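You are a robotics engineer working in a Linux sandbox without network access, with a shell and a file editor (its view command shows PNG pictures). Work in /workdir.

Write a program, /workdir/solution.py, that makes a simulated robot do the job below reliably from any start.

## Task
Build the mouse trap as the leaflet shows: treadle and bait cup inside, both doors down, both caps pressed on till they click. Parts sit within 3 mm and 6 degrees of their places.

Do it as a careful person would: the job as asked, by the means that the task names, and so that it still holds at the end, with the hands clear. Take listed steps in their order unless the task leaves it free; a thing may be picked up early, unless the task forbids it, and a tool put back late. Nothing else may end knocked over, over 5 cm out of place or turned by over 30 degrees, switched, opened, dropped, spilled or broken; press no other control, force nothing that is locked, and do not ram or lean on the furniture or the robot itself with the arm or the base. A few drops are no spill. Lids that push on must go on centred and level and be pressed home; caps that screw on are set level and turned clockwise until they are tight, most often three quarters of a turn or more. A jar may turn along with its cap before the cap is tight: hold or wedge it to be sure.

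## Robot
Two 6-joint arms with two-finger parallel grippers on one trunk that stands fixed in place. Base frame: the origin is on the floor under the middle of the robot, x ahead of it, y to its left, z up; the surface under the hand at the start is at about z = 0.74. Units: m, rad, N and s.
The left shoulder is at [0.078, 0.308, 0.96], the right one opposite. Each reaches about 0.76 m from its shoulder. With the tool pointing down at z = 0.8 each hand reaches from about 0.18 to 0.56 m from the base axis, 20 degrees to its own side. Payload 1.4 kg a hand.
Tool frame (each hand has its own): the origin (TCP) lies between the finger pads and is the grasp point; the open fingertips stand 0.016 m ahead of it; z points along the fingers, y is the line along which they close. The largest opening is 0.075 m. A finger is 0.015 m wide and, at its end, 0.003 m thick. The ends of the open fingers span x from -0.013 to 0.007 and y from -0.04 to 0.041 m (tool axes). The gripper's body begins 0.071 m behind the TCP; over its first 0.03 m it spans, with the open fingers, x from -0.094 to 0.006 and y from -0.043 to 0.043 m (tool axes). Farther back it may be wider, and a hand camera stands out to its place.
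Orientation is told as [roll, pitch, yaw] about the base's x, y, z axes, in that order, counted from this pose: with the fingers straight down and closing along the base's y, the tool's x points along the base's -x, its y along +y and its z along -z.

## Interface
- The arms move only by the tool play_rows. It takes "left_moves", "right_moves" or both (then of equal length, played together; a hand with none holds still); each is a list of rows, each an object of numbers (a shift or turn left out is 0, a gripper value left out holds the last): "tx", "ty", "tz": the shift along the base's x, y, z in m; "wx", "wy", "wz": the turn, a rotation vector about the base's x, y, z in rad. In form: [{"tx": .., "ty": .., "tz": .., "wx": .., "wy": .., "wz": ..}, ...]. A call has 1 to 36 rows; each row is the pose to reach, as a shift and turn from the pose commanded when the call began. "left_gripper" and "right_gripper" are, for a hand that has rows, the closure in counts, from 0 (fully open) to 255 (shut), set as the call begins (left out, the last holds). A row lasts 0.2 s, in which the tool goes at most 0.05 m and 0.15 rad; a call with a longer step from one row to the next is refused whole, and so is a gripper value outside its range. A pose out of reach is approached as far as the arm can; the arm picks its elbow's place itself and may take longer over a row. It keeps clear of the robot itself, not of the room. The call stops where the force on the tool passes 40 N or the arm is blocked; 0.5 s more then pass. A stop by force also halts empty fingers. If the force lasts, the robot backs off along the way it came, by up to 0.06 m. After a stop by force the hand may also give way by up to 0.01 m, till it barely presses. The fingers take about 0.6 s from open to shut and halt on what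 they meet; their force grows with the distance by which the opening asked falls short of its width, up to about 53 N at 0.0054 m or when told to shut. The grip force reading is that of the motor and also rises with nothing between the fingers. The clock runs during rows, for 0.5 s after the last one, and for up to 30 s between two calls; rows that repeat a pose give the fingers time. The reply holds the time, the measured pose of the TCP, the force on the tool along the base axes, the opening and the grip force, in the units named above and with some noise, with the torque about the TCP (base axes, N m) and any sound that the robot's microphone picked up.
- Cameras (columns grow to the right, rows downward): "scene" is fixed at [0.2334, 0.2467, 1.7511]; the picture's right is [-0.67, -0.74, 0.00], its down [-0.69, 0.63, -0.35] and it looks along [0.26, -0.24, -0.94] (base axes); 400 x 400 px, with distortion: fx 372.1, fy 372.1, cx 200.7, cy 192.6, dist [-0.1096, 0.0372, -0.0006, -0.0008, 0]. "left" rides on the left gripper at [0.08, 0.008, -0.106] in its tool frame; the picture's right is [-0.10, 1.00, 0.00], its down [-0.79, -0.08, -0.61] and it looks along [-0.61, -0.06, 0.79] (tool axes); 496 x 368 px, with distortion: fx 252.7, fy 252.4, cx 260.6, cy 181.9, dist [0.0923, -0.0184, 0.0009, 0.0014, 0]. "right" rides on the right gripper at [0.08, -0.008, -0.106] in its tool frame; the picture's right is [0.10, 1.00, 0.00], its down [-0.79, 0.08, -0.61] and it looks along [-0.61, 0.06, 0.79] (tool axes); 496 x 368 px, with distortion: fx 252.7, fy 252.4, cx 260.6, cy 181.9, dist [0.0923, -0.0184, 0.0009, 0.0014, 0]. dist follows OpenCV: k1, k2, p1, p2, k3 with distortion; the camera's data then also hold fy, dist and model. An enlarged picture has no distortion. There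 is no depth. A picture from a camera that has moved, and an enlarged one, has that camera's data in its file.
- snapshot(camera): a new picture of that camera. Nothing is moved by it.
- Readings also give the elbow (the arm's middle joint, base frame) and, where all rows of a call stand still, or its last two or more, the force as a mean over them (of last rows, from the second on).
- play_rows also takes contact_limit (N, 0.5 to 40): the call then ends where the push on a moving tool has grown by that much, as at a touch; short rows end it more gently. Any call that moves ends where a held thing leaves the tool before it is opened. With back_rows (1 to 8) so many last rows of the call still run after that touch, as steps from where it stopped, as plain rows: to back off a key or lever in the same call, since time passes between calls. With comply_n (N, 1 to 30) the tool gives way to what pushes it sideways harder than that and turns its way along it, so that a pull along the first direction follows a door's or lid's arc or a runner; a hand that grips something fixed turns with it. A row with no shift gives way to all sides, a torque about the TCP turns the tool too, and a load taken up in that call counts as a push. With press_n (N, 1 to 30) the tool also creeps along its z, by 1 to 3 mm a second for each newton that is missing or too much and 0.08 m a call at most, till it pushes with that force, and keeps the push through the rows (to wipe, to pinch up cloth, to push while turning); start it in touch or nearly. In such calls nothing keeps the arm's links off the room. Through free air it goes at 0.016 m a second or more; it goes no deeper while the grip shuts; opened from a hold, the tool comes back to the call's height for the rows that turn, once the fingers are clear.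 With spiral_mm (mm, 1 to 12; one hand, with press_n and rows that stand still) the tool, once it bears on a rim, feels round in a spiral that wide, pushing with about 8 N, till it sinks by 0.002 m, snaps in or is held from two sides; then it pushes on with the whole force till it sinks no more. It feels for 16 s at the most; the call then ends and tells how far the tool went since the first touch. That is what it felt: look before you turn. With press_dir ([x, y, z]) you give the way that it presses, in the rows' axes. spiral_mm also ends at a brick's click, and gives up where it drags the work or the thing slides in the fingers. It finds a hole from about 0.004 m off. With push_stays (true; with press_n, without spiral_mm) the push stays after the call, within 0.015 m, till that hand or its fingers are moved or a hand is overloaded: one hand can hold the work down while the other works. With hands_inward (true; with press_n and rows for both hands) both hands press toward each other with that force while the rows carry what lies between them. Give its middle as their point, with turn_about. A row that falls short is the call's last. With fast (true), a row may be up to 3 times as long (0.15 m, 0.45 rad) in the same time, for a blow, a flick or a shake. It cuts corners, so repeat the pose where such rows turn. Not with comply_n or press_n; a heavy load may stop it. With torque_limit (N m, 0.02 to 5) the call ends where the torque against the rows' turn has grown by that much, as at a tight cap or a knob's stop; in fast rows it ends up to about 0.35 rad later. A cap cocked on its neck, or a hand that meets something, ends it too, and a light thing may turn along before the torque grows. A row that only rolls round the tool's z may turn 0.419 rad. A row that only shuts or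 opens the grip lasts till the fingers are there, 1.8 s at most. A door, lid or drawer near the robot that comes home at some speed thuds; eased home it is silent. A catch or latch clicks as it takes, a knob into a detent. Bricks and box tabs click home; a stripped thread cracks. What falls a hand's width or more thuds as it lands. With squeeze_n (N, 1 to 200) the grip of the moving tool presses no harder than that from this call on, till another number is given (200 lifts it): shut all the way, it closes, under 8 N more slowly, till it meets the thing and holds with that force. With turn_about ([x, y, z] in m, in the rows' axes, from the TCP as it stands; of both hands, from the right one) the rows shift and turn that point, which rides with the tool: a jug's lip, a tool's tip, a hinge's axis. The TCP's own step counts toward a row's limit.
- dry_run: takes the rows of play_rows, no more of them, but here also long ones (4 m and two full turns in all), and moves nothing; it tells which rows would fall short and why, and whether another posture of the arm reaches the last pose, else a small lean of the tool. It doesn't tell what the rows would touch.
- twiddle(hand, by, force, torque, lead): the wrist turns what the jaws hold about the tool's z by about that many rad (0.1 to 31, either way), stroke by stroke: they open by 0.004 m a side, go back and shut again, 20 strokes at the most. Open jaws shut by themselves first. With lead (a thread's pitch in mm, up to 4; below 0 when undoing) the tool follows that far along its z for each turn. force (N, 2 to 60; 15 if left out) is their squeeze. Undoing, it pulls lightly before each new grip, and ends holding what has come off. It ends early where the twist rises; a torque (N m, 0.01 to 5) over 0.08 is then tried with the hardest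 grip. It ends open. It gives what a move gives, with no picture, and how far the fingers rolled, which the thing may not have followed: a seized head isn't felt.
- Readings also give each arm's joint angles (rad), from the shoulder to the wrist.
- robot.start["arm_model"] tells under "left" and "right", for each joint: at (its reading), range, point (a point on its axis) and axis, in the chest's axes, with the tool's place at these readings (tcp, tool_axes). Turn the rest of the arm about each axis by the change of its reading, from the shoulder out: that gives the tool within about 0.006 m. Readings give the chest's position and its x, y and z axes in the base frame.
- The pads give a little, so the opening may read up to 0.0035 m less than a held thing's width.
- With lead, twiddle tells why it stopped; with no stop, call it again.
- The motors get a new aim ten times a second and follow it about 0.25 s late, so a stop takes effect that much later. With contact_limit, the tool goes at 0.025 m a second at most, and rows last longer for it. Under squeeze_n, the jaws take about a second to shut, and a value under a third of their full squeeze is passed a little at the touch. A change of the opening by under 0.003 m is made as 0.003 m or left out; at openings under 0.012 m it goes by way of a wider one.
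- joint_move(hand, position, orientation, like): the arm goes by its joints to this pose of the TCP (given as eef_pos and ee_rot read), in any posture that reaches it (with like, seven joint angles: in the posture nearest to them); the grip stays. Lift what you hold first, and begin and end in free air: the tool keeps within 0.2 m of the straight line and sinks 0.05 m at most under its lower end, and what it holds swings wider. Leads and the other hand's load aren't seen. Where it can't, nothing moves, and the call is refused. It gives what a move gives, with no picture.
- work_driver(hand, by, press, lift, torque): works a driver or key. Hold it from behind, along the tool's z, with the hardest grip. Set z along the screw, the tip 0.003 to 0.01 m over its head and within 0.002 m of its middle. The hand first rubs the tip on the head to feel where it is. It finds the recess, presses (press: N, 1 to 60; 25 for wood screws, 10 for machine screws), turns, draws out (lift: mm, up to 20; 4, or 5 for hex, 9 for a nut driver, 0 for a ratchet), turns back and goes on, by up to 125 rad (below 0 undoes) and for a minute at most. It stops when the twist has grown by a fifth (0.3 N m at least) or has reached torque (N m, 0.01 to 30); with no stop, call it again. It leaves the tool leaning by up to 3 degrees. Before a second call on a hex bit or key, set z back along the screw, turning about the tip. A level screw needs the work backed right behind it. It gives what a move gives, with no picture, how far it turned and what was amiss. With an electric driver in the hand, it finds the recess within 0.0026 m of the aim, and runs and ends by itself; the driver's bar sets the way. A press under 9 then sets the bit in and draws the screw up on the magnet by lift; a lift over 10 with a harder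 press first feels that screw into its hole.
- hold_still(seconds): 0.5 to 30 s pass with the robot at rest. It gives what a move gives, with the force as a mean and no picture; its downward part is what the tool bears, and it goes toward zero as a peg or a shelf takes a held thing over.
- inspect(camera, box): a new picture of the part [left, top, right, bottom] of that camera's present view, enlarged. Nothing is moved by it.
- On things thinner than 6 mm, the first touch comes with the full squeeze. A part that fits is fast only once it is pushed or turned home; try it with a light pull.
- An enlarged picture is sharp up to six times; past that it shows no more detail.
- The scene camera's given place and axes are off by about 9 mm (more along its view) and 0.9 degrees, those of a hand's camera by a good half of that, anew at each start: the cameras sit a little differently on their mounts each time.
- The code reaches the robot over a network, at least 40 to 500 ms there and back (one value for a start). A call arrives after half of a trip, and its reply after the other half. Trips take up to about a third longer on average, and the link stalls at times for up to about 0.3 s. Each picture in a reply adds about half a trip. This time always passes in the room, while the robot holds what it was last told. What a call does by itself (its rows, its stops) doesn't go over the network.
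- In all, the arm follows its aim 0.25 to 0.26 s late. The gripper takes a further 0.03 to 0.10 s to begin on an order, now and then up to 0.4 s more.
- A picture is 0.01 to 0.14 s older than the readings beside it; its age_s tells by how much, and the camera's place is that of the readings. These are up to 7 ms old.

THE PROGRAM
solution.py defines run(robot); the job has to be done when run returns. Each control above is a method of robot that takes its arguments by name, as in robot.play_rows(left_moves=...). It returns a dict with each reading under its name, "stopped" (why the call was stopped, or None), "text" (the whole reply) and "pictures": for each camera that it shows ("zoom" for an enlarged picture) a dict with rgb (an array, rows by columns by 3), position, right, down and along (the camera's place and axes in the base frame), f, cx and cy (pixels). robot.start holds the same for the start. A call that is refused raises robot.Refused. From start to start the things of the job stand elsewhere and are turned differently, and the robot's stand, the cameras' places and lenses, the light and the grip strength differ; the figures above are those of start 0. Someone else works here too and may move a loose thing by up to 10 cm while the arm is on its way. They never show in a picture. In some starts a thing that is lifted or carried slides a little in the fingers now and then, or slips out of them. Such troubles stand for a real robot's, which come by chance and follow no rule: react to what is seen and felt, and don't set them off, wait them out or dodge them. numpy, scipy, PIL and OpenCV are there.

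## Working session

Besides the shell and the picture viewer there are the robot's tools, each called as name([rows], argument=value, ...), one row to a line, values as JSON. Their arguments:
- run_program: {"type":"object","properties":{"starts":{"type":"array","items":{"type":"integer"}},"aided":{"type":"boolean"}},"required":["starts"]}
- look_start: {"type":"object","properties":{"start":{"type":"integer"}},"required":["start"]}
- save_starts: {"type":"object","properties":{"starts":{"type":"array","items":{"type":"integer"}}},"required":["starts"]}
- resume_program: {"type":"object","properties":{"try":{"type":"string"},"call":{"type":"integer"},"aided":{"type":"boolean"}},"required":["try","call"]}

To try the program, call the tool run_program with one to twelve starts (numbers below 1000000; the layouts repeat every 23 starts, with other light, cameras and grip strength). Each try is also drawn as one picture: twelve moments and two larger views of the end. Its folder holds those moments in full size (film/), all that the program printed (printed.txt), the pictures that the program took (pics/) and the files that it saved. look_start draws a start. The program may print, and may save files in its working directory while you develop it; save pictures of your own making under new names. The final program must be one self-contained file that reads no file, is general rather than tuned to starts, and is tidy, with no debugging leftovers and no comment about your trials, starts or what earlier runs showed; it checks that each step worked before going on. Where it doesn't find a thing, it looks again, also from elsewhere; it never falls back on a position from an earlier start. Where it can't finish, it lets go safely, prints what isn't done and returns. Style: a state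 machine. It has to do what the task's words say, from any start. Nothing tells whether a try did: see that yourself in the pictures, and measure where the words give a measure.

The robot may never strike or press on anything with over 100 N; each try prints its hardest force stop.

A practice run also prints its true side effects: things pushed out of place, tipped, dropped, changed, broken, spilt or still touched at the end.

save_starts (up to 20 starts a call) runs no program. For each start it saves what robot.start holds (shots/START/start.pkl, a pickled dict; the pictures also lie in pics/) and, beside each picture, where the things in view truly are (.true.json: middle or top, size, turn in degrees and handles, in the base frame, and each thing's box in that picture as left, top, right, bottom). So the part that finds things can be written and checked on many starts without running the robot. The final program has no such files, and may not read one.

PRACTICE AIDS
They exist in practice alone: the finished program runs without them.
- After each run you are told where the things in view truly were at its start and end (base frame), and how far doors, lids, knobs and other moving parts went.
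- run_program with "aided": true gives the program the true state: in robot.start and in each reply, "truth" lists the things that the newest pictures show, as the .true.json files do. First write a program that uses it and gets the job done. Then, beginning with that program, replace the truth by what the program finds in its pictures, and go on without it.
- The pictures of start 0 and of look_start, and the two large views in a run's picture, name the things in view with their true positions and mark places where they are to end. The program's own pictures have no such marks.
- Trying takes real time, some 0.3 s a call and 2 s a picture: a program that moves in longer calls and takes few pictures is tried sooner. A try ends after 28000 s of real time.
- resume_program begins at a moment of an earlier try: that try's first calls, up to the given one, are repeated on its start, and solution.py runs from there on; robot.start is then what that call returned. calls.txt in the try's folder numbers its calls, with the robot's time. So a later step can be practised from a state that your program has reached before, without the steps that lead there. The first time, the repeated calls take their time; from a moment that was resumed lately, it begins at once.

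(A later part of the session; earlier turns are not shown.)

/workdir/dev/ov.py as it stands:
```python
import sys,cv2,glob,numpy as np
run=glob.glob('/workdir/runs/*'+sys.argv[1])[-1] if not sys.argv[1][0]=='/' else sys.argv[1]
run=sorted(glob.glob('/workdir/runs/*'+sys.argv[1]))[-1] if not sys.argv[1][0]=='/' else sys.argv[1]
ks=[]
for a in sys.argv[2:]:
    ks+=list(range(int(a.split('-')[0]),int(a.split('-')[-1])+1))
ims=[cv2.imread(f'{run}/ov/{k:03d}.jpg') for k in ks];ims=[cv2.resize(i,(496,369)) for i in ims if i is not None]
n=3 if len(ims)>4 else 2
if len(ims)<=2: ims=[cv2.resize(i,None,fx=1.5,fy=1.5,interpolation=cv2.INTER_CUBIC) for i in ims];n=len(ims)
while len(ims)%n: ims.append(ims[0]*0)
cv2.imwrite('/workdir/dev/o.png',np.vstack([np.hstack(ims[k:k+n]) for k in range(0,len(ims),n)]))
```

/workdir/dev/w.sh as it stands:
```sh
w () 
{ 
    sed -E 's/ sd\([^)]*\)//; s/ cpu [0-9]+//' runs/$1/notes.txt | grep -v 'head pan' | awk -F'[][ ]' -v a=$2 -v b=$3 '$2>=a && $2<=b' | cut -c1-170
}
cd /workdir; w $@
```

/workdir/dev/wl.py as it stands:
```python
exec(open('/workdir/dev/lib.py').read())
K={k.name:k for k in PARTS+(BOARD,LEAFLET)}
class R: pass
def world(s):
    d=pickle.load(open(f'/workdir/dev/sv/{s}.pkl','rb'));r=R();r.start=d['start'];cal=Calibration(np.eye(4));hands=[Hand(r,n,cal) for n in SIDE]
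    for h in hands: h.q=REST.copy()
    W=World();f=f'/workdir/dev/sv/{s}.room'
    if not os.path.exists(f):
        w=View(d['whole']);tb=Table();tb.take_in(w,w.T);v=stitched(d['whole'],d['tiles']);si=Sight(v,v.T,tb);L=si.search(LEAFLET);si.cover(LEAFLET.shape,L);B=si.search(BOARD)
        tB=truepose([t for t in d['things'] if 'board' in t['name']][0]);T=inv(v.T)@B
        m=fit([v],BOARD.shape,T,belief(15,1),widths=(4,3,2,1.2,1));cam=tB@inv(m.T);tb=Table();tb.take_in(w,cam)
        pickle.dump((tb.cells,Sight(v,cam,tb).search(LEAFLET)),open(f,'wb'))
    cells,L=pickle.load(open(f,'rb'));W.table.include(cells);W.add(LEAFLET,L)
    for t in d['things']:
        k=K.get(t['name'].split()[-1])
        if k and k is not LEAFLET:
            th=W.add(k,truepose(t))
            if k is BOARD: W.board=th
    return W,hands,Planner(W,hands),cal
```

```bash
cd /workdir/dev; ./w.sh 035_start74 640 740 | cut -c1-170 | grep -v "board #" | head -70; python ov.py 035_start74 122 124 125 127 138 156
```

```text
[640 982s]  settle (3.51 -1.06 -0.31 | 0.25 -0.10 0.03) looks 3
[642 982s]  held #212 q0.61 n118 d(-0.47 -0.02 0.03 | 0.07 0.26 0.15) w38.8 
[642 982s]   off (-0.62 -2.27 80.19 | 0.08 0.35 0.09) side 2.33 up 80.19 F [0.0, 1.0, 0.9]
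[643 986s]  settle (-0.83 -0.90 -1.16 | -0.08 0.10 -0.10) looks 3
[645 986s]  held #214 q0.63 n119 d(-0.72 -0.07 -0.07 | 0.03 0.44 0.06) w38.8 
[645 986s]   off (-0.92 0.46 80.71 | -0.05 0.23 0.12) side 1.07 up 80.71 F [1.9, -0.1, -0.4]
[645 986s] INSERT
[650 993s]  descend 72.3 (-0.30 0.16 72.33 | 0.26 -0.13 -0.15) lags [-1.1, -0.3, -1.2, -0.8, 0.1, 0.6, 2.3, 5.9] F [0.4, 1.1, 16.9]
[652 993s]  held #216 q0.62 n105 d(-0.29 0.33 0.18 | 0.31 0.09 0.29) w38.8 
[652 993s]   off (0.63 -0.23 68.98 | -0.07 -1.93 0.32) side 2.58 up 68.95 F [0.4, 1.1, 16.9]
[652 993s] UNJAM
[652 993s] TROUBLE the door does not go into its place
[652 993s] RECOVER
[654 998s] FIND_BOARD
[666 1006s]  scene board 
[666 1006s] REROUTE
[667 1006s]  held #218 q0.49 n120 d(39.55 -0.93 9.13 | -0.76 -22.85 1.43) w38.8 
[667 1006s] CARRY
[670 1020s]  held #220 q0.48 n102 d(4.92 -0.98 -6.83 | -0.38 2.50 0.14) w38.8 
[671 1024s]  settle (2.33 1.02 1.00 | 0.32 0.24 -0.18) looks 0
[673 1024s]  held #221 q0.59 n108 d(-0.37 -0.76 0.44 | -0.76 0.03 -0.55) w38.8 
[673 1024s]   off (0.93 -1.98 96.59 | -0.31 0.62 0.19) side 2.08 up 96.60 F [1.8, 0.5, -0.6]
[673 1024s] LINE_UP
[674 1027s]  settle (-0.10 1.41 -0.29 | -0.11 0.33 -0.24) looks 1
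[676 1027s]  held #223 q0.61 n108 d(-1.55 -0.84 -0.60 | -0.81 1.24 -0.46) w38.8 
[676 1027s]   off (0.18 0.11 81.12 | -0.01 1.46 0.36) side 0.22 up 81.12 F [0.4, 0.1, -0.5]
[677 1030s]  settle (-0.24 -1.46 -0.59 | -0.13 -0.10 -0.10) looks 2
[679 1030s]  held #225 q0.58 n108 d(-0.26 -0.49 0.20 | -0.55 0.09 -0.52) w38.8 
[679 1030s]   off (0.23 0.43 81.49 | 0.37 -1.30 -0.01) side 0.30 up 81.49 F [-0.2, 0.9, -0.7]
[679 1030s] INSERT
[699 1055s]  descend 2.9 (0.90 1.65 2.94 | -0.30 -0.22 -0.03) lags [-0.4, -0.4, -0.7, -1.1, -1.2, -0.3, -0.5, 2.9] F [0.2, 0.7, 6.9]
[701 1055s]  held #227 q0.71 n79 d(-0.22 0.72 0.12 | 0.29 0.03 -0.05) w38.8 
[701 1055s]   off (0.38 0.43 0.43 | 1.11 -0.27 0.37) side 0.73 up 0.43 F [0.2, 0.7, 6.9]
[701 1055s] RELEASE
[702 1058s]  forget door
[703 1060s]  grip 49.2 -> 49.0
[704 1063s] CHECK
[706 1063s]  built door #230 q0.73 n115 d(0.39 -0.76 -0.12 | -0.20 -0.11 -0.54) ok
[707 1070s] PLAN
[707 1070s] MOVE door right lean 24 w39 cost 0.8 0.2 [ 0.5153 -0.2444] -> seat
[707 1070s] APPROACH
[709 1080s]  grip 58.2 -> 57.8
[712 1082s]  loose #231 q0.76 n147 d(-0.57 0.33 -0.59 | -0.75 -0.48 0.13) 
[712 1082s] GRASP
[713 1086s]  settle (-0.73 0.06 1.64 | -0.07 0.15 0.10) looks 0
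[714 1086s]  loose #232 q0.71 n122 d(-3.70 0.42 -1.14 | -0.08 0.65 0.78) 
[715 1089s]  settle (0.97 0.76 1.12 | 0.04 0.13 0.23) looks 1
[716 1089s]  loose #233 q0.71 n122 d(0.12 0.37 -1.33 | -0.00 0.66 0.02) 
[727 1102s]  descend -0.1 (0.84 -1.59 -0.06 | 0.03 -0.39 -0.17) lags [0.3, 0.1, -0.2, 0.3, 0.1, -0.0, -0.3, -0.1] F [-0.6, 0.2, -0.1]
[728 1104s]  grip 0.0 -> 38.8
[728 1104s] LIFT
[730 1107s]  held #234 q0.74 n110 d(0.21 0.07 -0.40 | 0.08 0.26 0.01) w38.8 
[730 1107s] CARRY
[733 1114s]  held #236 q0.75 n109 d(-0.12 -0.06 0.02 | -0.02 0.11 0.09) w38.8 
[734 1117s]  settle (1.16 1.77 1.62 | 0.64 0.10 -0.05) looks 0
[736 1117s]  held #237 q0.77 n109 d(-0.10 -0.03 0.01 | 0.02 0.08 0.01) w38.8 
[736 1117s]   off (1.08 -2.39 97.73 | -0.61 0.15 -0.24) side 2.70 up 97.73 F [0.0, 0.4, -0.3]
[736 1117s] LINE_UP
[737 1120s]  settle (-0.01 -0.97 -0.33 | 0.13 -0.28 -0.00) looks 1
[739 1120s]  held #239 q0.50 n108 d(22.40 0.20 2.82 | 0.00 -14.66 -0.27) w38.8 
[739 1120s]   off (-2.67 -0.14 80.92 | -0.23 0.99 -0.25) side 2.91 up 80.92 F [-1.4, -1.1, -0.1]
[740 1125s]  settle (-2.02 -1.29 -0.25 | -0.02 -0.11 -0.07) looks 2
```

View /workdir/dev/o.png

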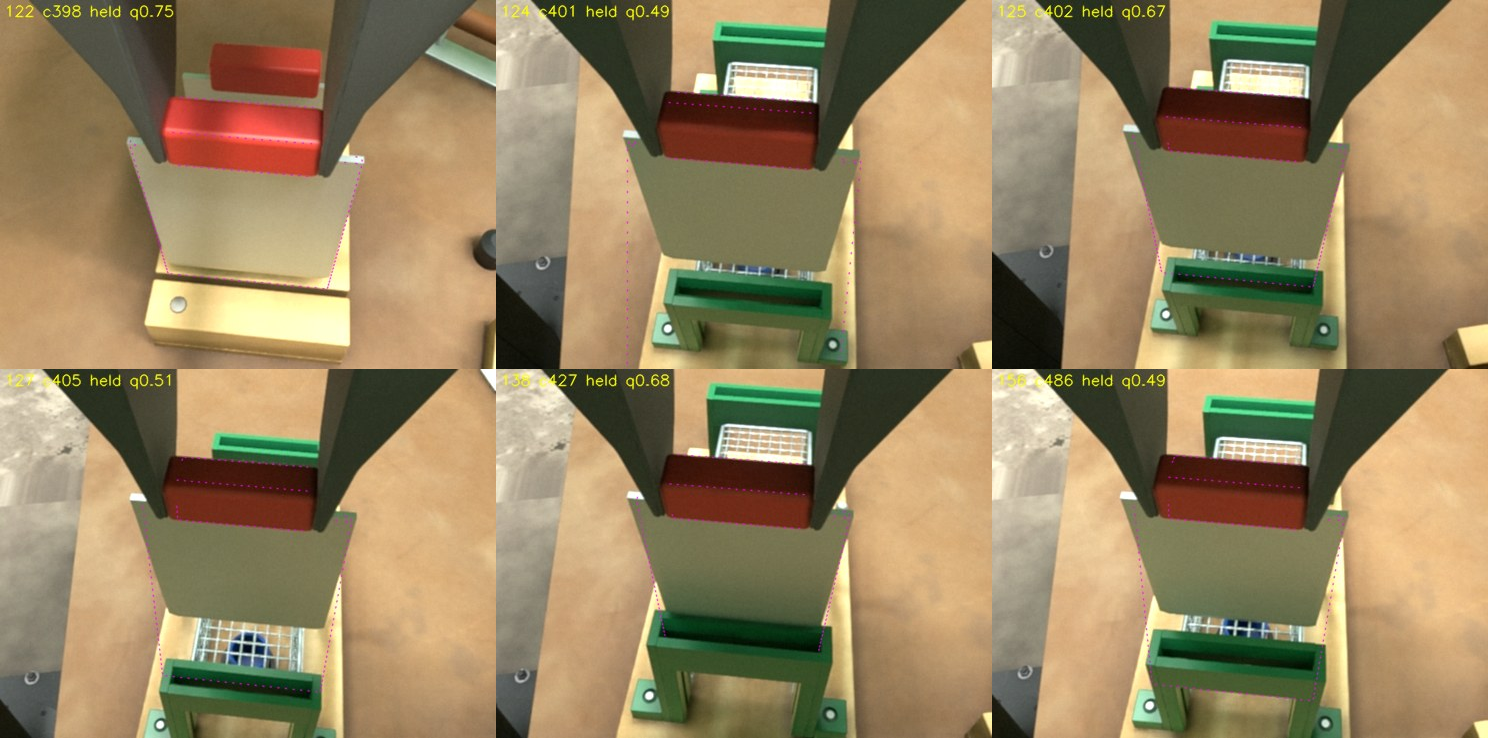

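```bash
cd /workdir; cat src/c_vis.py; sed -n 1,119p src/b_shape.py
```

```text
# ---------------------------------------------------------------- measuring in pictures

def sample(image, uv):
    return cv2.remap(image, uv[..., 0].astype(np.float32), uv[..., 1].astype(np.float32), cv2.INTER_LINEAR,
                     borderMode=cv2.BORDER_REPLICATE)


class View:
    """A picture without distortion.

    T is the camera's pose as the robot reports it. Poses are told in the camera's frame till the view is placed.
    """

    def __init__(self, picture):
        self.rgb, self.f = picture["rgb"], picture["f"]
        self.centre = np.array([picture["cx"], picture["cy"]]) - 0.5
        self.size = np.array(self.rgb.shape[1::-1])
        if "dist" in picture:
            K = np.array([[self.f, 0, self.centre[0]], [0, self.f, self.centre[1]], [0, 0, 1]])
            lens = K.copy()
            lens[1, 1] = picture["fy"]
            self.rgb = cv2.undistort(self.rgb, lens, np.array(picture["dist"], float), None, K)
        u, _, vt = np.linalg.svd(np.array([picture["right"], picture["down"], picture["along"]]).T)
        self.T = pose(u @ vt, picture["position"])
        self.tone = np.sqrt(self.rgb.astype(np.float32) + 6)
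        self.blind = np.zeros(self.rgb.shape[:2], np.uint8)
        self.cache, self.at = {}, np.eye(4)

    def placed(self, camera):
        """The same view for poses that are told in the world's frame."""
        view = copy(self)
        view.at = inv(camera)
        return view

    def pixels(self, points):
        return self.centre + self.f * points[..., :2] / np.maximum(points[..., 2:], 1e-3)

    def rays(self, uv):
        uv = np.asarray(uv, float)
        return np.concatenate([(uv - self.centre) / self.f, np.ones(uv.shape[:-1] + (1,))], -1)

    def shows(self, uv, margin=0):
        return (uv >= margin).all(-1) & (uv <= self.size - 1 - margin).all(-1)

    def tints(self, blur):
        """Redness, blueness and lightness of each pixel."""
        if ("tints", blur) not in self.cache:
            light = np.log(cv2.GaussianBlur(self.rgb.astype(np.float32), (0, 0), blur) + 8)
            self.cache["tints", blur] = cv2.transform(light, np.array([[3, -3, 0], [0, -3, 3], [1, 1, 1]]) / 3)
        return self.cache["tints", blur]

    def smooth(self, blur):
        if blur not in self.cache:
            self.cache[blur] = cv2.GaussianBlur(self.tone, (0, 0), blur)
        return self.cache[blur]

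    def field(self, blur):
        """Edge direction, as a doubled angle, times a strength that saturates."""
        if ("field", blur) not in self.cache:
            gx, gy = (cv2.Sobel(self.smooth(1.0), -1, 1 - k, k) / 8 for k in (0, 1))
            xx, yy, xy = (gx * gx).sum(2), (gy * gy).sum(2), (gx * gy).sum(2)
            F = np.dstack([xx - yy, 2 * xy]) / (xx + yy + 0.03)[..., None]
            self.cache["field", blur] = cv2.GaussianBlur(F, (0, 0), blur) * max(1.0, blur / 1.5)
        return self.cache["field", blur]


def outline(view, shape, T, screens=()):
    """The visible edge points of a shape at pose T.

    screens lists (shape, pose, grow) of what may hide it. Returns each point's index, place in the shape,
    pixel, normal in the picture and the colour cue that holds across it.
    """
    T, screens = view.at @ T, [(other, view.at @ at, grow) for other, at, grow in screens]
    eye = inv(T)[:3, 3]
    P, facing, rim, side = shape.contour(eye)
    C = apply(T, P)
    uv = view.pixels(C)
    i = np.flatnonzero(facing & (C[:, 2] > 0.02) & view.shows(uv, 3))
    i = i[view.blind[uv[i, 1].astype(int), uv[i, 0].astype(int)] == 0]
    sharp = P + shape.radius * (shape.n1 + shape.n2)
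    if shape.solids:
        i = i[~shape.hides(eye, sharp[i] + 0.5 * MM * unit(eye - sharp[i]), -shape.depth) | (shape.limb[i] == WIRE)]
    for other, at, grow in screens:
        back, rays = inv(at), unit(C[i])
        near = np.linalg.norm(np.cross(rays, apply(at, other.middle)), axis=1) < other.size / 2 + grow
        near[near] = other.hides(back[:3, 3], apply(back, C[i[near]] - (0.5 * MM + 2 * grow) * rays[near]), grow)
        i = i[~near]
    along = view.pixels(C[i] + 1e-4 * shape.tangent[i] @ T[:3, :3].T) - uv[i]
    long = np.linalg.norm(along, axis=1) > 0.25e-4 * view.f / C[i, 2]
    i, along = i[long], unit(along[long])
    normal = np.c_[along[:, 1], -along[:, 0]]
    outward = view.pixels(C[i] + 1e-4 * side[i] @ T[:3, :3].T) - uv[i]
    normal *= np.where((outward * normal).sum(1) < 0, -1, 1)[:, None]
    cue = shape.cues[i] * rim[i, None]
    if shape.one_colour and shape.solids:
        beside = sharp[i] + 0.7 * MM * side[i]
        cue[shape.hides(eye, beside + 0.3 * unit(beside - eye), 0.1 * MM - shape.depth)] = 0
    return i, P[i], uv[i], normal, cue


def crossings(view, uv, normal, cue, width, wire):
    """The four strongest edges or wires that cross each normal near its point: offsets in pixels and strengths."""
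    blur = 0.7 if width < 2 else 1.2 if width < 5 else 2.0
    step = max(0.5, blur / 2)
    count = int((2.5 * width + 1) / step) + 2
    s = step * np.arange(-count, count + 1)
    line, along = uv[:, None] + s[:, None] * normal[:, None], np.c_[-normal[:, 1], normal[:, 0]][:, None]
    a, b, c = (sample(view.smooth(blur), line + k * 1.5 * blur * along) for k in (-1, 0, 1))
    profile = (a + b + c) / 3
    slope = np.linalg.norm(profile[:, 2:] - profile[:, :-2], axis=2) / (2 * step)
    if wire.any():
        k = np.arange(1, 2 * count)
        left, right = (profile[wire][:, k] - profile[wire][:, np.clip(k + d, 0, 2 * count)] for d in (-4, 4))
        slope[wire] = np.sqrt(np.maximum((left * right).sum(2), 0)) / (4 * step)
    before, mid, after = slope[:, :-2], slope[:, 1:-1], slope[:, 2:]
    askew = np.linalg.norm(c - a, axis=2)[:, 2:-2] / (3 * blur)
    level = mid * max(blur, 1.0)
    power = level ** 2 / (level ** 2 + 0.15 ** 2) * (1 + 0.1 * np.minimum(level, 2)) / 1.2
    power *= (mid > before) & (mid >= after) & (askew < 0.6 * mid)
    change = np.log(profile[:, :-4] / profile[:, 4:])
    power *= np.clip(1 + 6 * (change * cue[:, None]).sum(2) / (np.linalg.norm(change, axis=2) + 0.01), 0.2, 1)
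    offset = s[2:-2] + step * np.clip(0.5 * (before - after) / np.minimum(before - 2 * mid + after, -1e-6), -0.5, 0.5)
    best = np.argsort(-power, axis=1)[:, :4]
    return np.take_along_axis(offset, best, 1), np.take_along_axis(power, best, 1)


def slopes(view, T, P, normal):
    """How each point moves along its normal with a small motion of the shape in its own frame."""
    C = apply(T, P)
    g = np.c_[normal, -(normal * C[:, :2]).sum(1) / C[:, 2]] * (view.f / C[:, 2:]) @ T[:3, :3]
    return np.c_[g, np.cross(P, g)]


class Match:
    """A fitted pose, its information matrix, the share of edge points that agree, and their number."""

    def __init__(self, T, information, quality, count):
        self.T, self.information, self.quality, self.count = T, information, quality, count


def fit(views, shape, T, prior, screens=(), widths=(4, 2.5, 1.5, 1), mean=None):
    """Moves pose T till the shape's edges lie on those of the pictures, held to mean by the prior."""
    mean = T if mean is None else mean
    for width in widths:
        found = []
        for view in views:
            i, P, uv, normal, cue = outline(view, shape, T, screens)
            if len(i):
                offset, power = crossings(view, uv, normal, cue, width, shape.limb[i] == WIRE)
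                found.append((view, P, normal, (uv * normal).sum(1)[:, None] + offset, power, shape.weight[i]))
        if not found:
            return Match(T, prior, 0.0, 0)
        for _ in range(5):
            H, b, agree, count = prior.copy(), -prior @ log6(inv(mean) @ T), 0.0, 0.0
            for view, P, normal, goal, power, weight in found:
                error = goal - (view.pixels(apply(view.at @ T, P)) * normal).sum(1)[:, None]
                like = power * np.exp(-0.5 * (error / width) ** 2)
                share = like / (like.sum(1, keepdims=True) + 0.15) * weight.clip(0)[:, None] / (2 * width ** 2)
                J = slopes(view, view.at @ T, P, normal)
                H += J.T @ (J * share.sum(1)[:, None])
                b += J.T @ (share * error).sum(1)
                agree += weight @ (power * np.exp(-0.5 * (error / 1.2) ** 2)).max(1)
                count += weight.clip(1e-6).sum()
            T = T @ exp6(np.linalg.solve(H, b))
    return Match(T, H, agree / count, count)


def window(image, low, high):
    """The part of an image between two pixels, black beyond its border."""
    M = np.array([[1, 0, -low[0]], [0, 1, -low[1]]], float)
    return cv2.warpAffine(image, M, (int(high[0] - low[0]), int(high[1] - low[1])), flags=cv2.INTER_NEAREST)


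def slide(view, shape, T, reach, screens=(), blur=2.0):
    """The best shift of a shape in the picture within reach pixels, and how well the edges agree there."""
    i, _, uv, n, _ = outline(view, shape, T, screens)
    if len(i) < 8:
        return np.zeros(2), 0.0
    reach, p = int(reach), np.rint(uv).astype(int)
    low, high, weight = p.min(0), p.max(0) + 1, shape.weight[i] / np.abs(shape.weight[i]).sum()
    kernel = np.zeros((high[1] - low[1], high[0] - low[0], 2), np.float32)
    np.add.at(kernel, (p[:, 1] - low[1], p[:, 0] - low[0]),
              np.c_[n[:, 0] ** 2 - n[:, 1] ** 2, 2 * n[:, 0] * n[:, 1]] * weight[:, None])
    score = cv2.matchTemplate(window(view.field(blur), low - reach, high + reach), kernel, cv2.TM_CCORR)
    _, best, _, at = cv2.minMaxLoc(score)
    return np.array(at, float) - reach, best


def swung(view, shape, T, offset):
    """Pose T swung about the camera so that the shape moves by offset in the picture."""
    uv = np.clip(view.pixels(apply(T, shape.points.mean(0))), 0, view.size)
    return exp6(np.r_[0, 0, 0, np.cross(unit(view.rays(uv)), unit(view.rays(uv + offset)))]) @ T


def glided(view, shape, T, offset, normal):
    """Pose T moved in the plane with that normal so that the shape moves by offset in the picture."""
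    middle = apply(T, shape.points.mean(0))
    ray = view.rays(view.pixels(middle) + offset)
    return shift(*(ray * (normal @ middle) / (normal @ ray) - middle)) @ T


def stitched(whole, tiles, scale=2.4):
    """One sharp view made of enlarged tiles, each brought to the exposure of the whole picture."""
    coarse = View(whole)
    big = dict(tiles[0], f=scale * coarse.f, cx=scale * whole["cx"] + 50, cy=scale * whole["cy"] + 50)
    size = tuple(int(scale * n) + 100 for n in coarse.size)

    def spread(rgb, f, cx, cy):
        k = big["f"] / f
        M = np.array([[k, 0, big["cx"] - 0.5 - k * (cx - 0.5)], [0, k, big["cy"] - 0.5 - k * (cy - 0.5)]])
        return cv2.warpAffine(rgb.astype(np.float32), M, size)

    ground = spread(coarse.rgb, coarse.f, whole["cx"], whole["cy"])
    total, weight = 1e-3 * ground, np.full(ground.shape[:2], 1e-3, np.float32)
    for tile in tiles:
        lens = tile["f"], tile["cx"], tile["cy"]
        fade = np.outer(*(np.minimum(np.arange(n), np.arange(n)[::-1]) for n in tile["rgb"].shape[:2]))
        rgb, fade = spread(tile["rgb"], *lens), spread(fade, *lens)
        a, b = (image[::4, ::4][fade[::4, ::4] > 0] for image in (ground, rgb))
        both = (np.minimum(a, b).min(1) > 20) & (np.maximum(a, b).max(1) < 240)
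        if both.any():
            total += fade[..., None] * cv2.transform(rgb, np.diag(np.median(a[both] / b[both], axis=0)))
            weight += fade
    view = View(dict(big, rgb=np.clip(total / weight[..., None], 0, 255).astype(np.uint8)))
    view.blind[weight < 1] = 1
    return view


def silhouette(view, solids, T, low=(0, 0), size=None):
    """Mask of solids, given by their corners, at pose T in the camera's frame, in a window that begins at low."""
    mask = np.zeros((view.size if size is None else size)[::-1], np.uint8)
    for corners in solids:
        C = apply(T, corners)
        if C[:, 2].max() > 0.01:
            uv = np.clip(view.pixels(C) - low, -2e4, 2e4)
            cv2.fillConvexPoly(mask, cv2.convexHull(np.rint(8 * uv).astype(np.int32)), 1, 8, 3)
    return mask


class Weave:
    """Where a picture shows wire mesh. Its edges fit in many places, a cell apart, but its outline in only one."""

    def __init__(self, view, shape, T, screens):
        depth = max(np.percentile(apply(T, shape.hull)[:, 2], 15), 0.08)
        self.view, self.shape, self.cell = view, shape, MESH * MM * view.f / depth
        slope = np.sqrt(sum((cv2.Sobel(view.smooth(0.8), -1, 1 - k, k) / 8) ** 2 for k in (0, 1)).sum(2))
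        grain, disc = np.percentile(slope, 25), cv2.getStructuringElement(cv2.MORPH_ELLIPSE, [int(1.1 * self.cell) | 1] * 2)
        edges = np.clip((slope - 4 * grain) / (0.1 + grain), 0, 1)
        self.odds = 3 * cv2.morphologyEx(edges, cv2.MORPH_CLOSE, disc) - 2
        self.odds[cv2.dilate(sum(silhouette(view, other.corners, at) for other, at, _ in screens), disc) > 0] = 0

    def score(self, T):
        return self.odds[silhouette(self.view, self.shape.corners, T) > 0].sum() / self.cell ** 2

    def cover(self, T, prior):
        """Pose T moved, as the prior allows, till the shape covers the mesh."""
        spread, u = np.linalg.cholesky(np.linalg.inv(prior)), np.zeros(6)
        for step in (1, 1, 1, 1, 0.5, 0.5, 0.25):
            for axis in step * np.eye(6):
                u = max((u, u - axis, u + axis), key=lambda u: self.score(T @ exp6(spread @ u)) - 0.1 * u @ u)
        return T @ exp6(spread @ u)

    def fit(self, T, prior, screens):
        T = self.cover(T, prior)
        return max((fit([self.view], self.shape, T @ shift(cells * MESH * MM), prior, screens, (3.5, 2.5, 1.5, 1), T)
                    for cells in (0, -0.5, 0.5, -1, 1)), key=lambda match: match.quality + 0.02 * self.score(match.T))

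# ---------------------------------------------------------------- solid models

# Directions in log colour in which a material stands out from wood and table.
PLAIN, GREY, BLACK = (0, 0, 0), (-0.7, 0, 0.7), (-0.6, -0.6, -0.6)
GREEN, YELLOW, RED = (-0.7, 0.7, 0), (0.3, 0.5, -0.8), (0.7, -0.7, 0)
X, Y, Z = np.eye(3)
WIRE = 2


class Shape:
    """Convex solids, for hiding and clearance, and points along their edges. It is built in mm."""

    def __init__(self, step=3.0, cue=PLAIN):
        self.step, self.cue = step, cue
        self.solids, self.corners, self.rows, self.ribs = [], [], [], []

    def solid(self, points):
        """Adds a solid and returns its edges as (end, end, normal, normal)."""
        hull = ConvexHull(np.array(points, float))
        N = hull.equations
        self.solids.append(N[np.unique(N.round(4) + 0.0, axis=0, return_index=True)[1]] * [1, 1, 1, MM])
        self.corners.append(hull.points[hull.vertices] * MM)
        edges = [(*hull.points[np.intersect1d(hull.simplices[i], hull.simplices[j])], N[i, :3], N[j, :3])
                 for i, near in enumerate(hull.neighbors) for j in near if j > i and N[i, :3] @ N[j, :3] < 0.999]
        self.ribs += [np.linspace(a, b, int(np.linalg.norm(b - a) / 4) + 2) * MM for a, b, _, _ in edges]
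        return edges

    def mark(self, p, tangent, n1, n2, radius, limb, weight, hole=False):
        one = np.ones((len(p), 1))
        self.rows.append(np.hstack([p * MM, one * tangent, one * n1, one * n2,
                                    one * [radius * MM, limb, weight, hole], one * self.cue]))

    def edge(self, a, b, n1, n2, radius=0.0, weight=1.0, limb=0):
        a, b, n1, n2 = (np.array(v, float) for v in (a, b, n1, n2))
        count = max(1, int(np.linalg.norm(b - a) / self.step + 0.37))
        points = a + (np.arange(count)[:, None] + 0.5) / count * (b - a)
        self.mark(points - radius * (n1 + n2) / (1 + n1 @ n2), unit(b - a), n1, n2, radius, limb, weight)

    def block(self, points, radius=0.0, weight=1.0):
        for edge in self.solid(points):
            if weight:
                self.edge(*edge, radius, weight)

    def box(self, xs, ys, zs, radius=0.0, weight=1.0):
        self.block([(x, y, z) for x in xs for y in ys for z in zs], radius, weight)

    def circle(self, centre, axis, radius, n1=(-1, 0), n2=(0, 1)):
        """n1 and n2 are the normals of its two faces as (outward, along the axis); left out, it is a hole."""
        count = max(12, int(2 * np.pi * radius / self.step))
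        a = (np.arange(count)[:, None] + 0.5) * 2 * np.pi / count
        out = np.cos(a) * np.roll(axis, 1) + np.sin(a) * np.roll(axis, 2)
        m1, m2 = (unit(n[0] * out + n[1] * axis) for n in (n1, n2))
        self.mark(centre + radius * out, np.cross(axis, out), m1, m2, 0, 0, 1, hole=n1[0] < 0)

    def rod(self, a, b, radius, weight=1.0):
        for side in (-1, 1):
            self.edge(a, b, np.zeros(3), np.zeros(3), radius, weight, side)

    def wire(self, a, b, across, weight=0.5):
        """A thin wire of a mesh, seen as one line. across points to the next wire. Weight below 0: there is none."""
        self.edge(a, b, across, np.zeros(3), 0, weight, WIRE)

    def lathe(self, foot, axis, profile, solid=True, seen=True):
        """A convex turned body; profile lists (radius, height) from the foot up."""
        a = np.arange(12)[:, None] * np.pi / 6
        out = np.cos(a) * np.roll(axis, 1) + np.sin(a) * np.roll(axis, 2)
        if solid:
            self.solid(np.vstack([foot + h * axis + r * out for r, h in profile]))
        normals = [(0, -1)] + [(h1 - h0, r0 - r1) for (r0, h0), (r1, h1) in zip(profile, profile[1:])] + [(0, 1)]
        for k, (r, h) in enumerate(profile if seen else []):
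            self.circle(foot + h * axis, axis, r, normals[k], normals[k + 1])
            if k and profile[k - 1][0] == r:
                self.rod(foot + profile[k - 1][1] * axis, foot + h * axis, r)

    def done(self, depth=0.1):
        """Packs the solids and drops the edges that lie inside the body or in a flat face of it.

        The shape hides its own edges only from that depth under its surface on.
        """
        self.depth = depth * MM
        if self.solids:
            self.planes = np.vstack(self.solids)
            self.first = np.cumsum([0] + [len(s) for s in self.solids[:-1]])
            ribs = np.vstack(self.ribs)
            self.skin = ribs[np.unique(np.rint(ribs / (2.5 * MM)), axis=0, return_index=True)[1]]
            self.hull = np.vstack(self.corners)
            self.low, self.high = self.hull.min(0), self.hull.max(0)
            self.middle, self.size = (self.low + self.high) / 2, np.linalg.norm(self.high - self.low)
        if len(self.rows):
            E = np.vstack(self.rows)
            if self.solids and depth < 1:
                n1, n2 = E[:, 6:9], E[:, 9:12]
                sharp = E[:, :3] + E[:, 12:13] * (n1 + n2) / (1 + (n1 * n2).sum(1, keepdims=True))
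                a, b, c = (self.distance(sharp + 0.15 * MM * d) < 0 for d in (n1 - n2, n2 - n1, n1 + n2))
                E = E[(E[:, 13] != 0) | (E[:, 15] != 0) | ~(a | b | c) | (c & (a != b))]
            self.rows = E
            self.points, self.tangent, self.n1, self.n2 = E[:, :3], E[:, 3:6], E[:, 6:9], E[:, 9:12]
            self.radius, self.limb, self.weight, self.cues = E[:, 12:13], E[:, 13], E[:, 14], E[:, 16:19]
            self.one_colour = len(np.unique(self.cues, axis=0)) == 1
        return self

    def distance(self, points):
        """A lower bound of each point's distance from the solids; below 0 inside."""
        return np.maximum.reduceat(points @ self.planes[:, :3].T + self.planes[:, 3], self.first, axis=1).min(1)

    def hides(self, eye, points, grow=0.0):
        """Which points this shape, grown a little, hides from the eye."""
        if not len(points):
            return np.zeros(0, bool)
        rate = (points - eye) @ self.planes[:, :3].T
        rate[np.abs(rate) < 1e-12] = 1e-12
        s = (grow - self.planes[:, :3] @ eye - self.planes[:, 3]) / rate
        enter = np.maximum.reduceat(np.where(rate < 0, s, 0), self.first, axis=1)
        leave = np.minimum.reduceat(np.where(rate > 0, s, 1), self.first, axis=1)
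        return (enter < leave).any(1)

    def contour(self, eye):
        """The edge points as the eye sees them: place, facing it, on an outline, outward direction."""
```

```bash
cd /workdir/dev; cat build.sh; cat rp.py | head -80; cat trace.py | head -150; cat t28.py | head -40
```

```text
#!/bin/bash
# build.sh final | dev | <experiment file>
cd /workdir
case "$1" in
 final) cat src/*.py > solution.py;;
 dev) cat src/*.py dev/hook.py dev/trace.py > solution.py;;
 drop) (cat src/*.py dev/hook.py dev/trace.py dev/inject.py; echo "_KINDS='$2'.split(','); _COUNT=$3; _SALT=${4:-0}; _STATES='${5:-carry,set_down}'.split(','); _CHANCE=0.6") > solution.py;;
 *) cat src/*.py "$1" dev/hook.py > solution.py;;
esac
python -c "import ast;ast.parse(open('solution.py').read())" && wc -l solution.py
"""replay: python dev/rp.py RUN  -> RUN/fits.pkl with the inputs of every traced fit"""
import os,sys,pickle,glob
os.environ["OMP_NUM_THREADS"]=os.environ["OPENBLAS_NUM_THREADS"]="1"
_run_dir=sorted(glob.glob('/workdir/runs/*'+sys.argv[1]))[-1]
os.makedirs('/tmp/rp',exist_ok=True);os.chdir('/tmp/rp')
exec(compile(open(_run_dir+'/solution.py').read(),_run_dir+'/solution.py','exec'))
def _records():
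    f=open(_run_dir+'/log.pks','rb')
    while True:
        try: name,k,r=pickle.load(f)
        except Exception: return
        if isinstance(r,dict):
            for p in r.get('pictures',{}).values(): p['rgb']=cv2.imdecode(np.frombuffer(p['rgb'],np.uint8),1)
        yield name,k,r
class _End(BaseException): pass
class Replay:
    class Refused(Exception): pass
    def __init__(s): s.it=_records();s.start=next(s.it)[2];s.truth=s.start.get('truth')
    def __getattr__(s,name):
        def call(**k):
            rec=next(s.it,None)
            if rec is None or rec[0]!=name or _G['n']>=_last: raise _End
            _G['n']+=1;r=rec[2]
            if isinstance(r,str): raise s.Refused(r)
            if r.get('truth'): s.truth=r['truth']
            if 'time' in r: _G['t']=r['time']
            return r
        return call
_last=int(sys.argv[2]) if len(sys.argv)>2 else 1e9
_out=[];_shot0=_shot;_job=[]
_init=Job.__init__
def _i(s,r): _job.append(s);_init(s,r)
Job.__init__=_i
def _shot(tag):
    r=_shot0(tag);m=_G.get('last');j=_job[0]
    if m is not None and tag in('held','loose','built'):
        views,shape,screens,mean=m.dbg;h=j.pick.hand
        kind=[k.name for k in PARTS if k.shape is shape]
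        def ref(s):
            for k in PARTS+(BOARD,RACK,LEAFLET):
                if k.shape is s: return k.name
            return ('built',[(seat.kind.name,T) for seat,T in j.world.built.items()]) if hasattr(s,'points') else ('gripper',h.width)
        v=views[0]
        _out.append(dict(k=_G['k'],n=_G['n'],tag=tag,kind=kind[0] if kind else '',png=cv2.imencode('.png',v.rgb)[1].tobytes(),f=v.f,centre=v.centre,T=m.T,mean=mean,camera=h.camera(),mount=h.mount(),screens=[(ref(s),T,g) for s,T,g in screens],q=m.quality,run=_run_dir))
    return r
try: run(Replay())
except _End: print('ended at',_G['n'])
pickle.dump(_out,open(_run_dir+'/fits.pkl','wb'));print(len(_out))

# ---- tracing
import functools as _ft
_G['shots'] = []; _G['truth'] = {}
def _draw(view, shape, T, screens, T0=None):
    im = np.ascontiguousarray(np.clip(view.rgb[:, :, ::-1] * 1.4, 0, 255).astype(np.uint8))
    i, X_, uv, n, _ = outline(view, shape, T, screens)
    for p, m in zip(uv, n):
        t = np.array([-m[1], m[0]]) * 0.7
        cv2.line(im, tuple(np.rint((p - t) * 16).astype(int).tolist()), tuple(np.rint((p + t) * 16).astype(int).tolist()), (255, 0, 255), 1, cv2.LINE_AA, 4)
    return np.ascontiguousarray(im[::-1, ::-1])
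_fit = fit
def fit(views, shape, T, prior, screens=(), widths=(4, 2.5, 1.5, 1), mean=None):
    m = _fit(views, shape, T, prior, screens, widths, mean)
    m.dbg = (views, shape, screens, T if mean is None else mean); _G['last'] = m
    return m
_best = best_of
def best_of(ms):
    m = _best(ms); _G['last'] = m; _G['all'] = ms
    return m
def _shot(tag):
    m = _G.get('last')
    if m is None: return ''
    views, shape, screens, mean = m.dbg
    _os.makedirs('ov', exist_ok=True); _G['k'] += 1
    im = _draw(views[0], shape, m.T, screens)
    cv2.putText(im, '%d c%d %s q%.2f' % (_G['k'], _G['n'], tag, m.quality), (4, 16), 0, 0.5, (0, 255, 255), 1, cv2.LINE_AA)
    cv2.imwrite('ov/%03d.jpg' % _G['k'], im, [cv2.IMWRITE_JPEG_QUALITY, 88])
    sd = np.sqrt(np.diag(np.linalg.inv(m.information)))
    return '#%d q%.2f n%d d%s sd(%.1f %.1f %.1f|%.1f %.1f %.1f)' % (_G['k'], m.quality, m.count, mmdeg(inv(mean) @ m.T), *(sd[:3] / MM), *(sd[3:] / DEG))
def _wrap(cls, name, after):
    f = getattr(cls, name)
    @_ft.wraps(f)
    def g(self, *a, **k):
        r = f(self, *a, **k); after(self, r, *a, **k); return r
    setattr(cls, name, g)
def _truth(job_robot, kind, T):
    c = [t for t in (job_robot.truth or []) if t['name'].split()[-1] == kind.name]
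    if not c: return ''
    p = apply(T, kind.shape.middle)
    t = min(c, key=lambda t: np.hypot(*(p[:2] - t['centre'][:2]))); f = 360 / kind.folds
    return ' truth%s yaw%.0f' % (np.round((p - t['centre']) / MM, 1), (yaw_of(T) / DEG - t['yaw'] + f / 2) % f - f / 2)
_wrap(Eyes, 'measure_fingers', lambda s, r, h: note(' fingers', _shot('fingers')))
_wrap(Eyes, 'measure_board', lambda s, r, h, *a, **k: note(' board', _shot('board'), 'FAIL' if r is None else _truth(s.robot, BOARD, r)))
_wrap(Eyes, 'measure_loose', lambda s, r, h, th, *a: th.kind is BOARD or note(' loose', _shot('loose'), 'FAIL' if r is None else _truth(s.robot, th.kind, r)))
_wrap(Eyes, 'measure_held', lambda s, r, h: note(' held', _shot('held'), 'w%.1f' % (h.width / MM), _truth(s.robot, h.load.kind, h.tool() @ h.hold)))
_wrap(Eyes, 'sees_seated', lambda s, r, h, seat, local: note(' built', seat.kind.name, _shot('built'), 'ok' if r else 'FAIL'))
_wrap(Weave, 'fit', lambda s, r, *a: _G.update(last=r))
_wrap(Eyes, 'find_board', lambda s, r, *a: note(' scene board', r and _truth(s.robot, BOARD, s.world.board.T)))
_wrap(Eyes, 'take_stock', lambda s, r, *a: note(' stock', [t.kind.name + _truth(s.robot, t.kind, t.T) for t in s.world.of(*PARTS)], 'missing', [k.name for k in s.world.missing()]))
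_wrap(World, 'forget', lambda s, r, th: note(' forget', th.kind.name))
_wrap(Hand, 'settle', lambda s, r, T, via=(): note(' settle', mmdeg(np.r_[s.tool()[:3, 3] - T[:3, 3], log6(inv(T) @ s.tool())[3:]]), 'looks', s.looks))
_wrap(Hand, 'descend', lambda s, r, T: note(' descend %.1f' % (r / MM), mmdeg(np.r_[s.tool()[:3, 3] - T[:3, 3], log6(inv(T) @ s.tool())[3:]]), 'lags', _G['lags'][-8:], 'F', s.force))
_wrap(Hand, 'press', lambda s, r, T, f: note(' press', f, mmdeg(np.r_[s.tool()[:3, 3] - T[:3, 3], log6(inv(T) @ s.tool())[3:]]), 'F', s.force, s.heard))
_G['lags'] = []
_wrap(Hand, 'play', lambda s, r, *a, **k: _G['lags'].append(round(float(s.tool()[2, 3] - s.aimed()[2, 3]) / MM, 1)))
_wrap(Hand, 'grip', lambda s, r, w, *a: note(' grip %.1f -> %.1f' % (w / MM, s.width / MM)))
_rd = Hand.read
def _read(s, reply):
    _rd(s, reply); s.force = reply.get(s.name + '_ft_force')
Hand.read = _read
_wrap(Job, 'sight_goal', lambda s, r, **k: note('  off', mmdeg(inv(s.goal) @ s.place.hand.tool() @ s.place.hand.hold), 'side %.2f up %.2f' % tuple(np.array(s.off_goal()) / MM), 'F', s.place.hand.force))
def _mv(s, r):
    if r: note('MOVE', r[0].thing.kind.name, r[0].hand.name, 'lean %.0f' % (np.arccos(-r[0].grip.G[2, 2]) / DEG), 'w%.0f' % (r[0].grip.width / MM), 'cost %.1f %.1f' % (r[0].cost, r[1].cost), r[0].T[:2, 3], '->', 'seat' if r[1].seat else r[1].T[:2, 3])
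_wrap(Planner, 'next_move', _mv)
def _state(name):
    f = getattr(Job, name)
    @_ft.wraps(f)
    def g(self):
        note(name.upper(), 'cpu %.0f' % _tm.process_time()); _G['state'] = name
        try: return f(self)
        except Trouble as t: note('TROUBLE', t); raise
    setattr(Job, name, g)
import re as _re, inspect as _ins
for _n, _f in list(vars(Job).items()):
    if callable(_f) and _f.__code__.co_argcount == 1 and not hasattr(_f, '__wrapped__') and _n not in ('run', 'off_goal', 'astray') and not _ins.isgeneratorfunction(_f): _state(_n)

def _hunt(s, r, near, likely=()):
    _os.makedirs('hunts', exist_ok=True); _G['h'] = _G.get('h', 0) + 1
    js = sorted(_G['js'], key=lambda j: -j[0]); _G['js'] = []
    ims = []
    for v in s.views:
        T = js[0][2] if js else None
        im = _draw(v, s.kind.shape, T, s.screens) if T is not None else v.rgb[::-1, ::-1, ::-1].copy()
        c = v.size - v.pixels(apply(v.at, apply(T, s.kind.shape.middle) if r is not None else np.r_[near[:2], 0.76])); h = 250 if r is not None else 480
        ims.append(cv2.resize(window(im, c - h, c + h), (500, 500), interpolation=cv2.INTER_AREA))
    cv2.imwrite('hunts/%d.jpg' % _G['h'], np.hstack(ims))
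    _pk.dump(dict(kind=s.kind.name, near=near, likely=likely, T=r, table=(t := s.sights[0].table).cells, things=[(th.kind.name, th.T) for th in _G['job'].world.things[1:]], built=[(st.kind.name, T) for st, T in _G['job'].world.built.items()],
        sights=[dict(png=cv2.imencode('.png', g.view.rgb)[1].tobytes(), blind=cv2.imencode('.png', g.view.blind)[1].tobytes(), f=g.view.f, centre=g.view.centre, camera=g.camera) for g in s.sights]), open('hunts/%d.pkl' % _G['h'], 'wb'))
    note(' HUNTED', _G['h'], s.kind.name, [(round(float(j[0])), round(float(j[1]), 2)) for j in js[:4]], 'NONE' if r is None else 'at %s up %s low %.1f' % (r[:3, 3].round(3), r[2, :3].round(2), (lowest(s.kind.shape, r) - TABLE_Z) / MM) + _truth(_G['job'].robot, s.kind, r))
_G['js'] = []
_wrap(Hunt, 'judged', lambda s, r, T: _G['js'].append(r))
_wrap(Hunt, 'search', _hunt)
_wrap(Job, '__init__', lambda s, r, robot: _G.update(job=s))
exec(open('/workdir/dev/wl.py').read())
def records(run):
    f=open(glob.glob(f'/workdir/runs/*{run}')[0]+'/log.pks','rb')
    while True:
        try: name,k,r=pickle.load(f)
        except EOFError: return
        yield name,k,r
def dec(p): p=dict(p);p['rgb']=cv2.imdecode(np.frombuffer(p['rgb'],np.uint8),1);return p
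recs=list(records(sys.argv[1]));tb=Table();q={}
for n,(name,k,r) in enumerate(recs):
    if isinstance(r,dict) and 'left_joint angles' in r: q={s:joint_pose(r,s) for s in SIDE} if 'joint_pose' in globals() else {}
    if name=='snapshot' and k['camera']=='scene':
        whole=dec(r['pictures']['scene']);w=View(whole);tb.take_in(w,w.T)
        if n>int(sys.argv[2]) and n<int(sys.argv[3]):
            v=stitched(whole,[dec(x[2]['pictures']['zoom']) for x in recs[n+1:n+10]]);si=Sight(v,v.T,tb)
            ev=si.evidence(GUIDE,0.4);T=si.search(GUIDE)
            print(n,[p[:2].round(2).tolist() for p,_ in si.spots(GUIDE,ev)],None if T is None else (T[:2,3].round(3),np.round(tb.inside(T[:3,3]),3)),np.round(tb.inside(np.array([0.2911,0.5306,0])),3))
```

```bash
cd /workdir/dev; ls ../runs/*/fits.pkl | wc -l; sed -i 's/q=m.quality,run=_run_dir))/q=m.quality,run=_run_dir,hold=h.hold,hq=h.load.quality if h.load else 0,state=_G.get("state")))/' rp.py; grep -c "hold=h.hold" rp.py; sed -i "s#os.makedirs('/tmp/rp',exist_ok=True);os.chdir('/tmp/rp')#os.makedirs('/tmp/rp'+sys.argv[1],exist_ok=True);os.chdir('/tmp/rp'+sys.argv[1])#" rp.py; (time python rp.py 035_start74) > /tmp/rp74.txt 2>&1 & (time python rp.py 035_start86) > /tmp/rp86.txt 2>&1; wait; cat /tmp/rp74.txt /tmp/rp86.txt; df -h /tmp /workdir | tail -2
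```

```text
10
1
unjam: the door does not go into its place
The trap is built.
calls 930 cpu 190
171

real	3m16.539s
user	3m8.674s
sys	0m2.784s
carry: the treadle has slipped out of the fingers
carry: the handle has slipped out of the fingers
lift: the cap has slipped out of the fingers
The trap is built.
calls 1092 cpu 362
147

real	6m2.642s
user	5m58.542s
sys	0m4.220s
/dev/vda        252G   15G   67G  19% /
/dev/vda        252G   15G   67G  19% /
```

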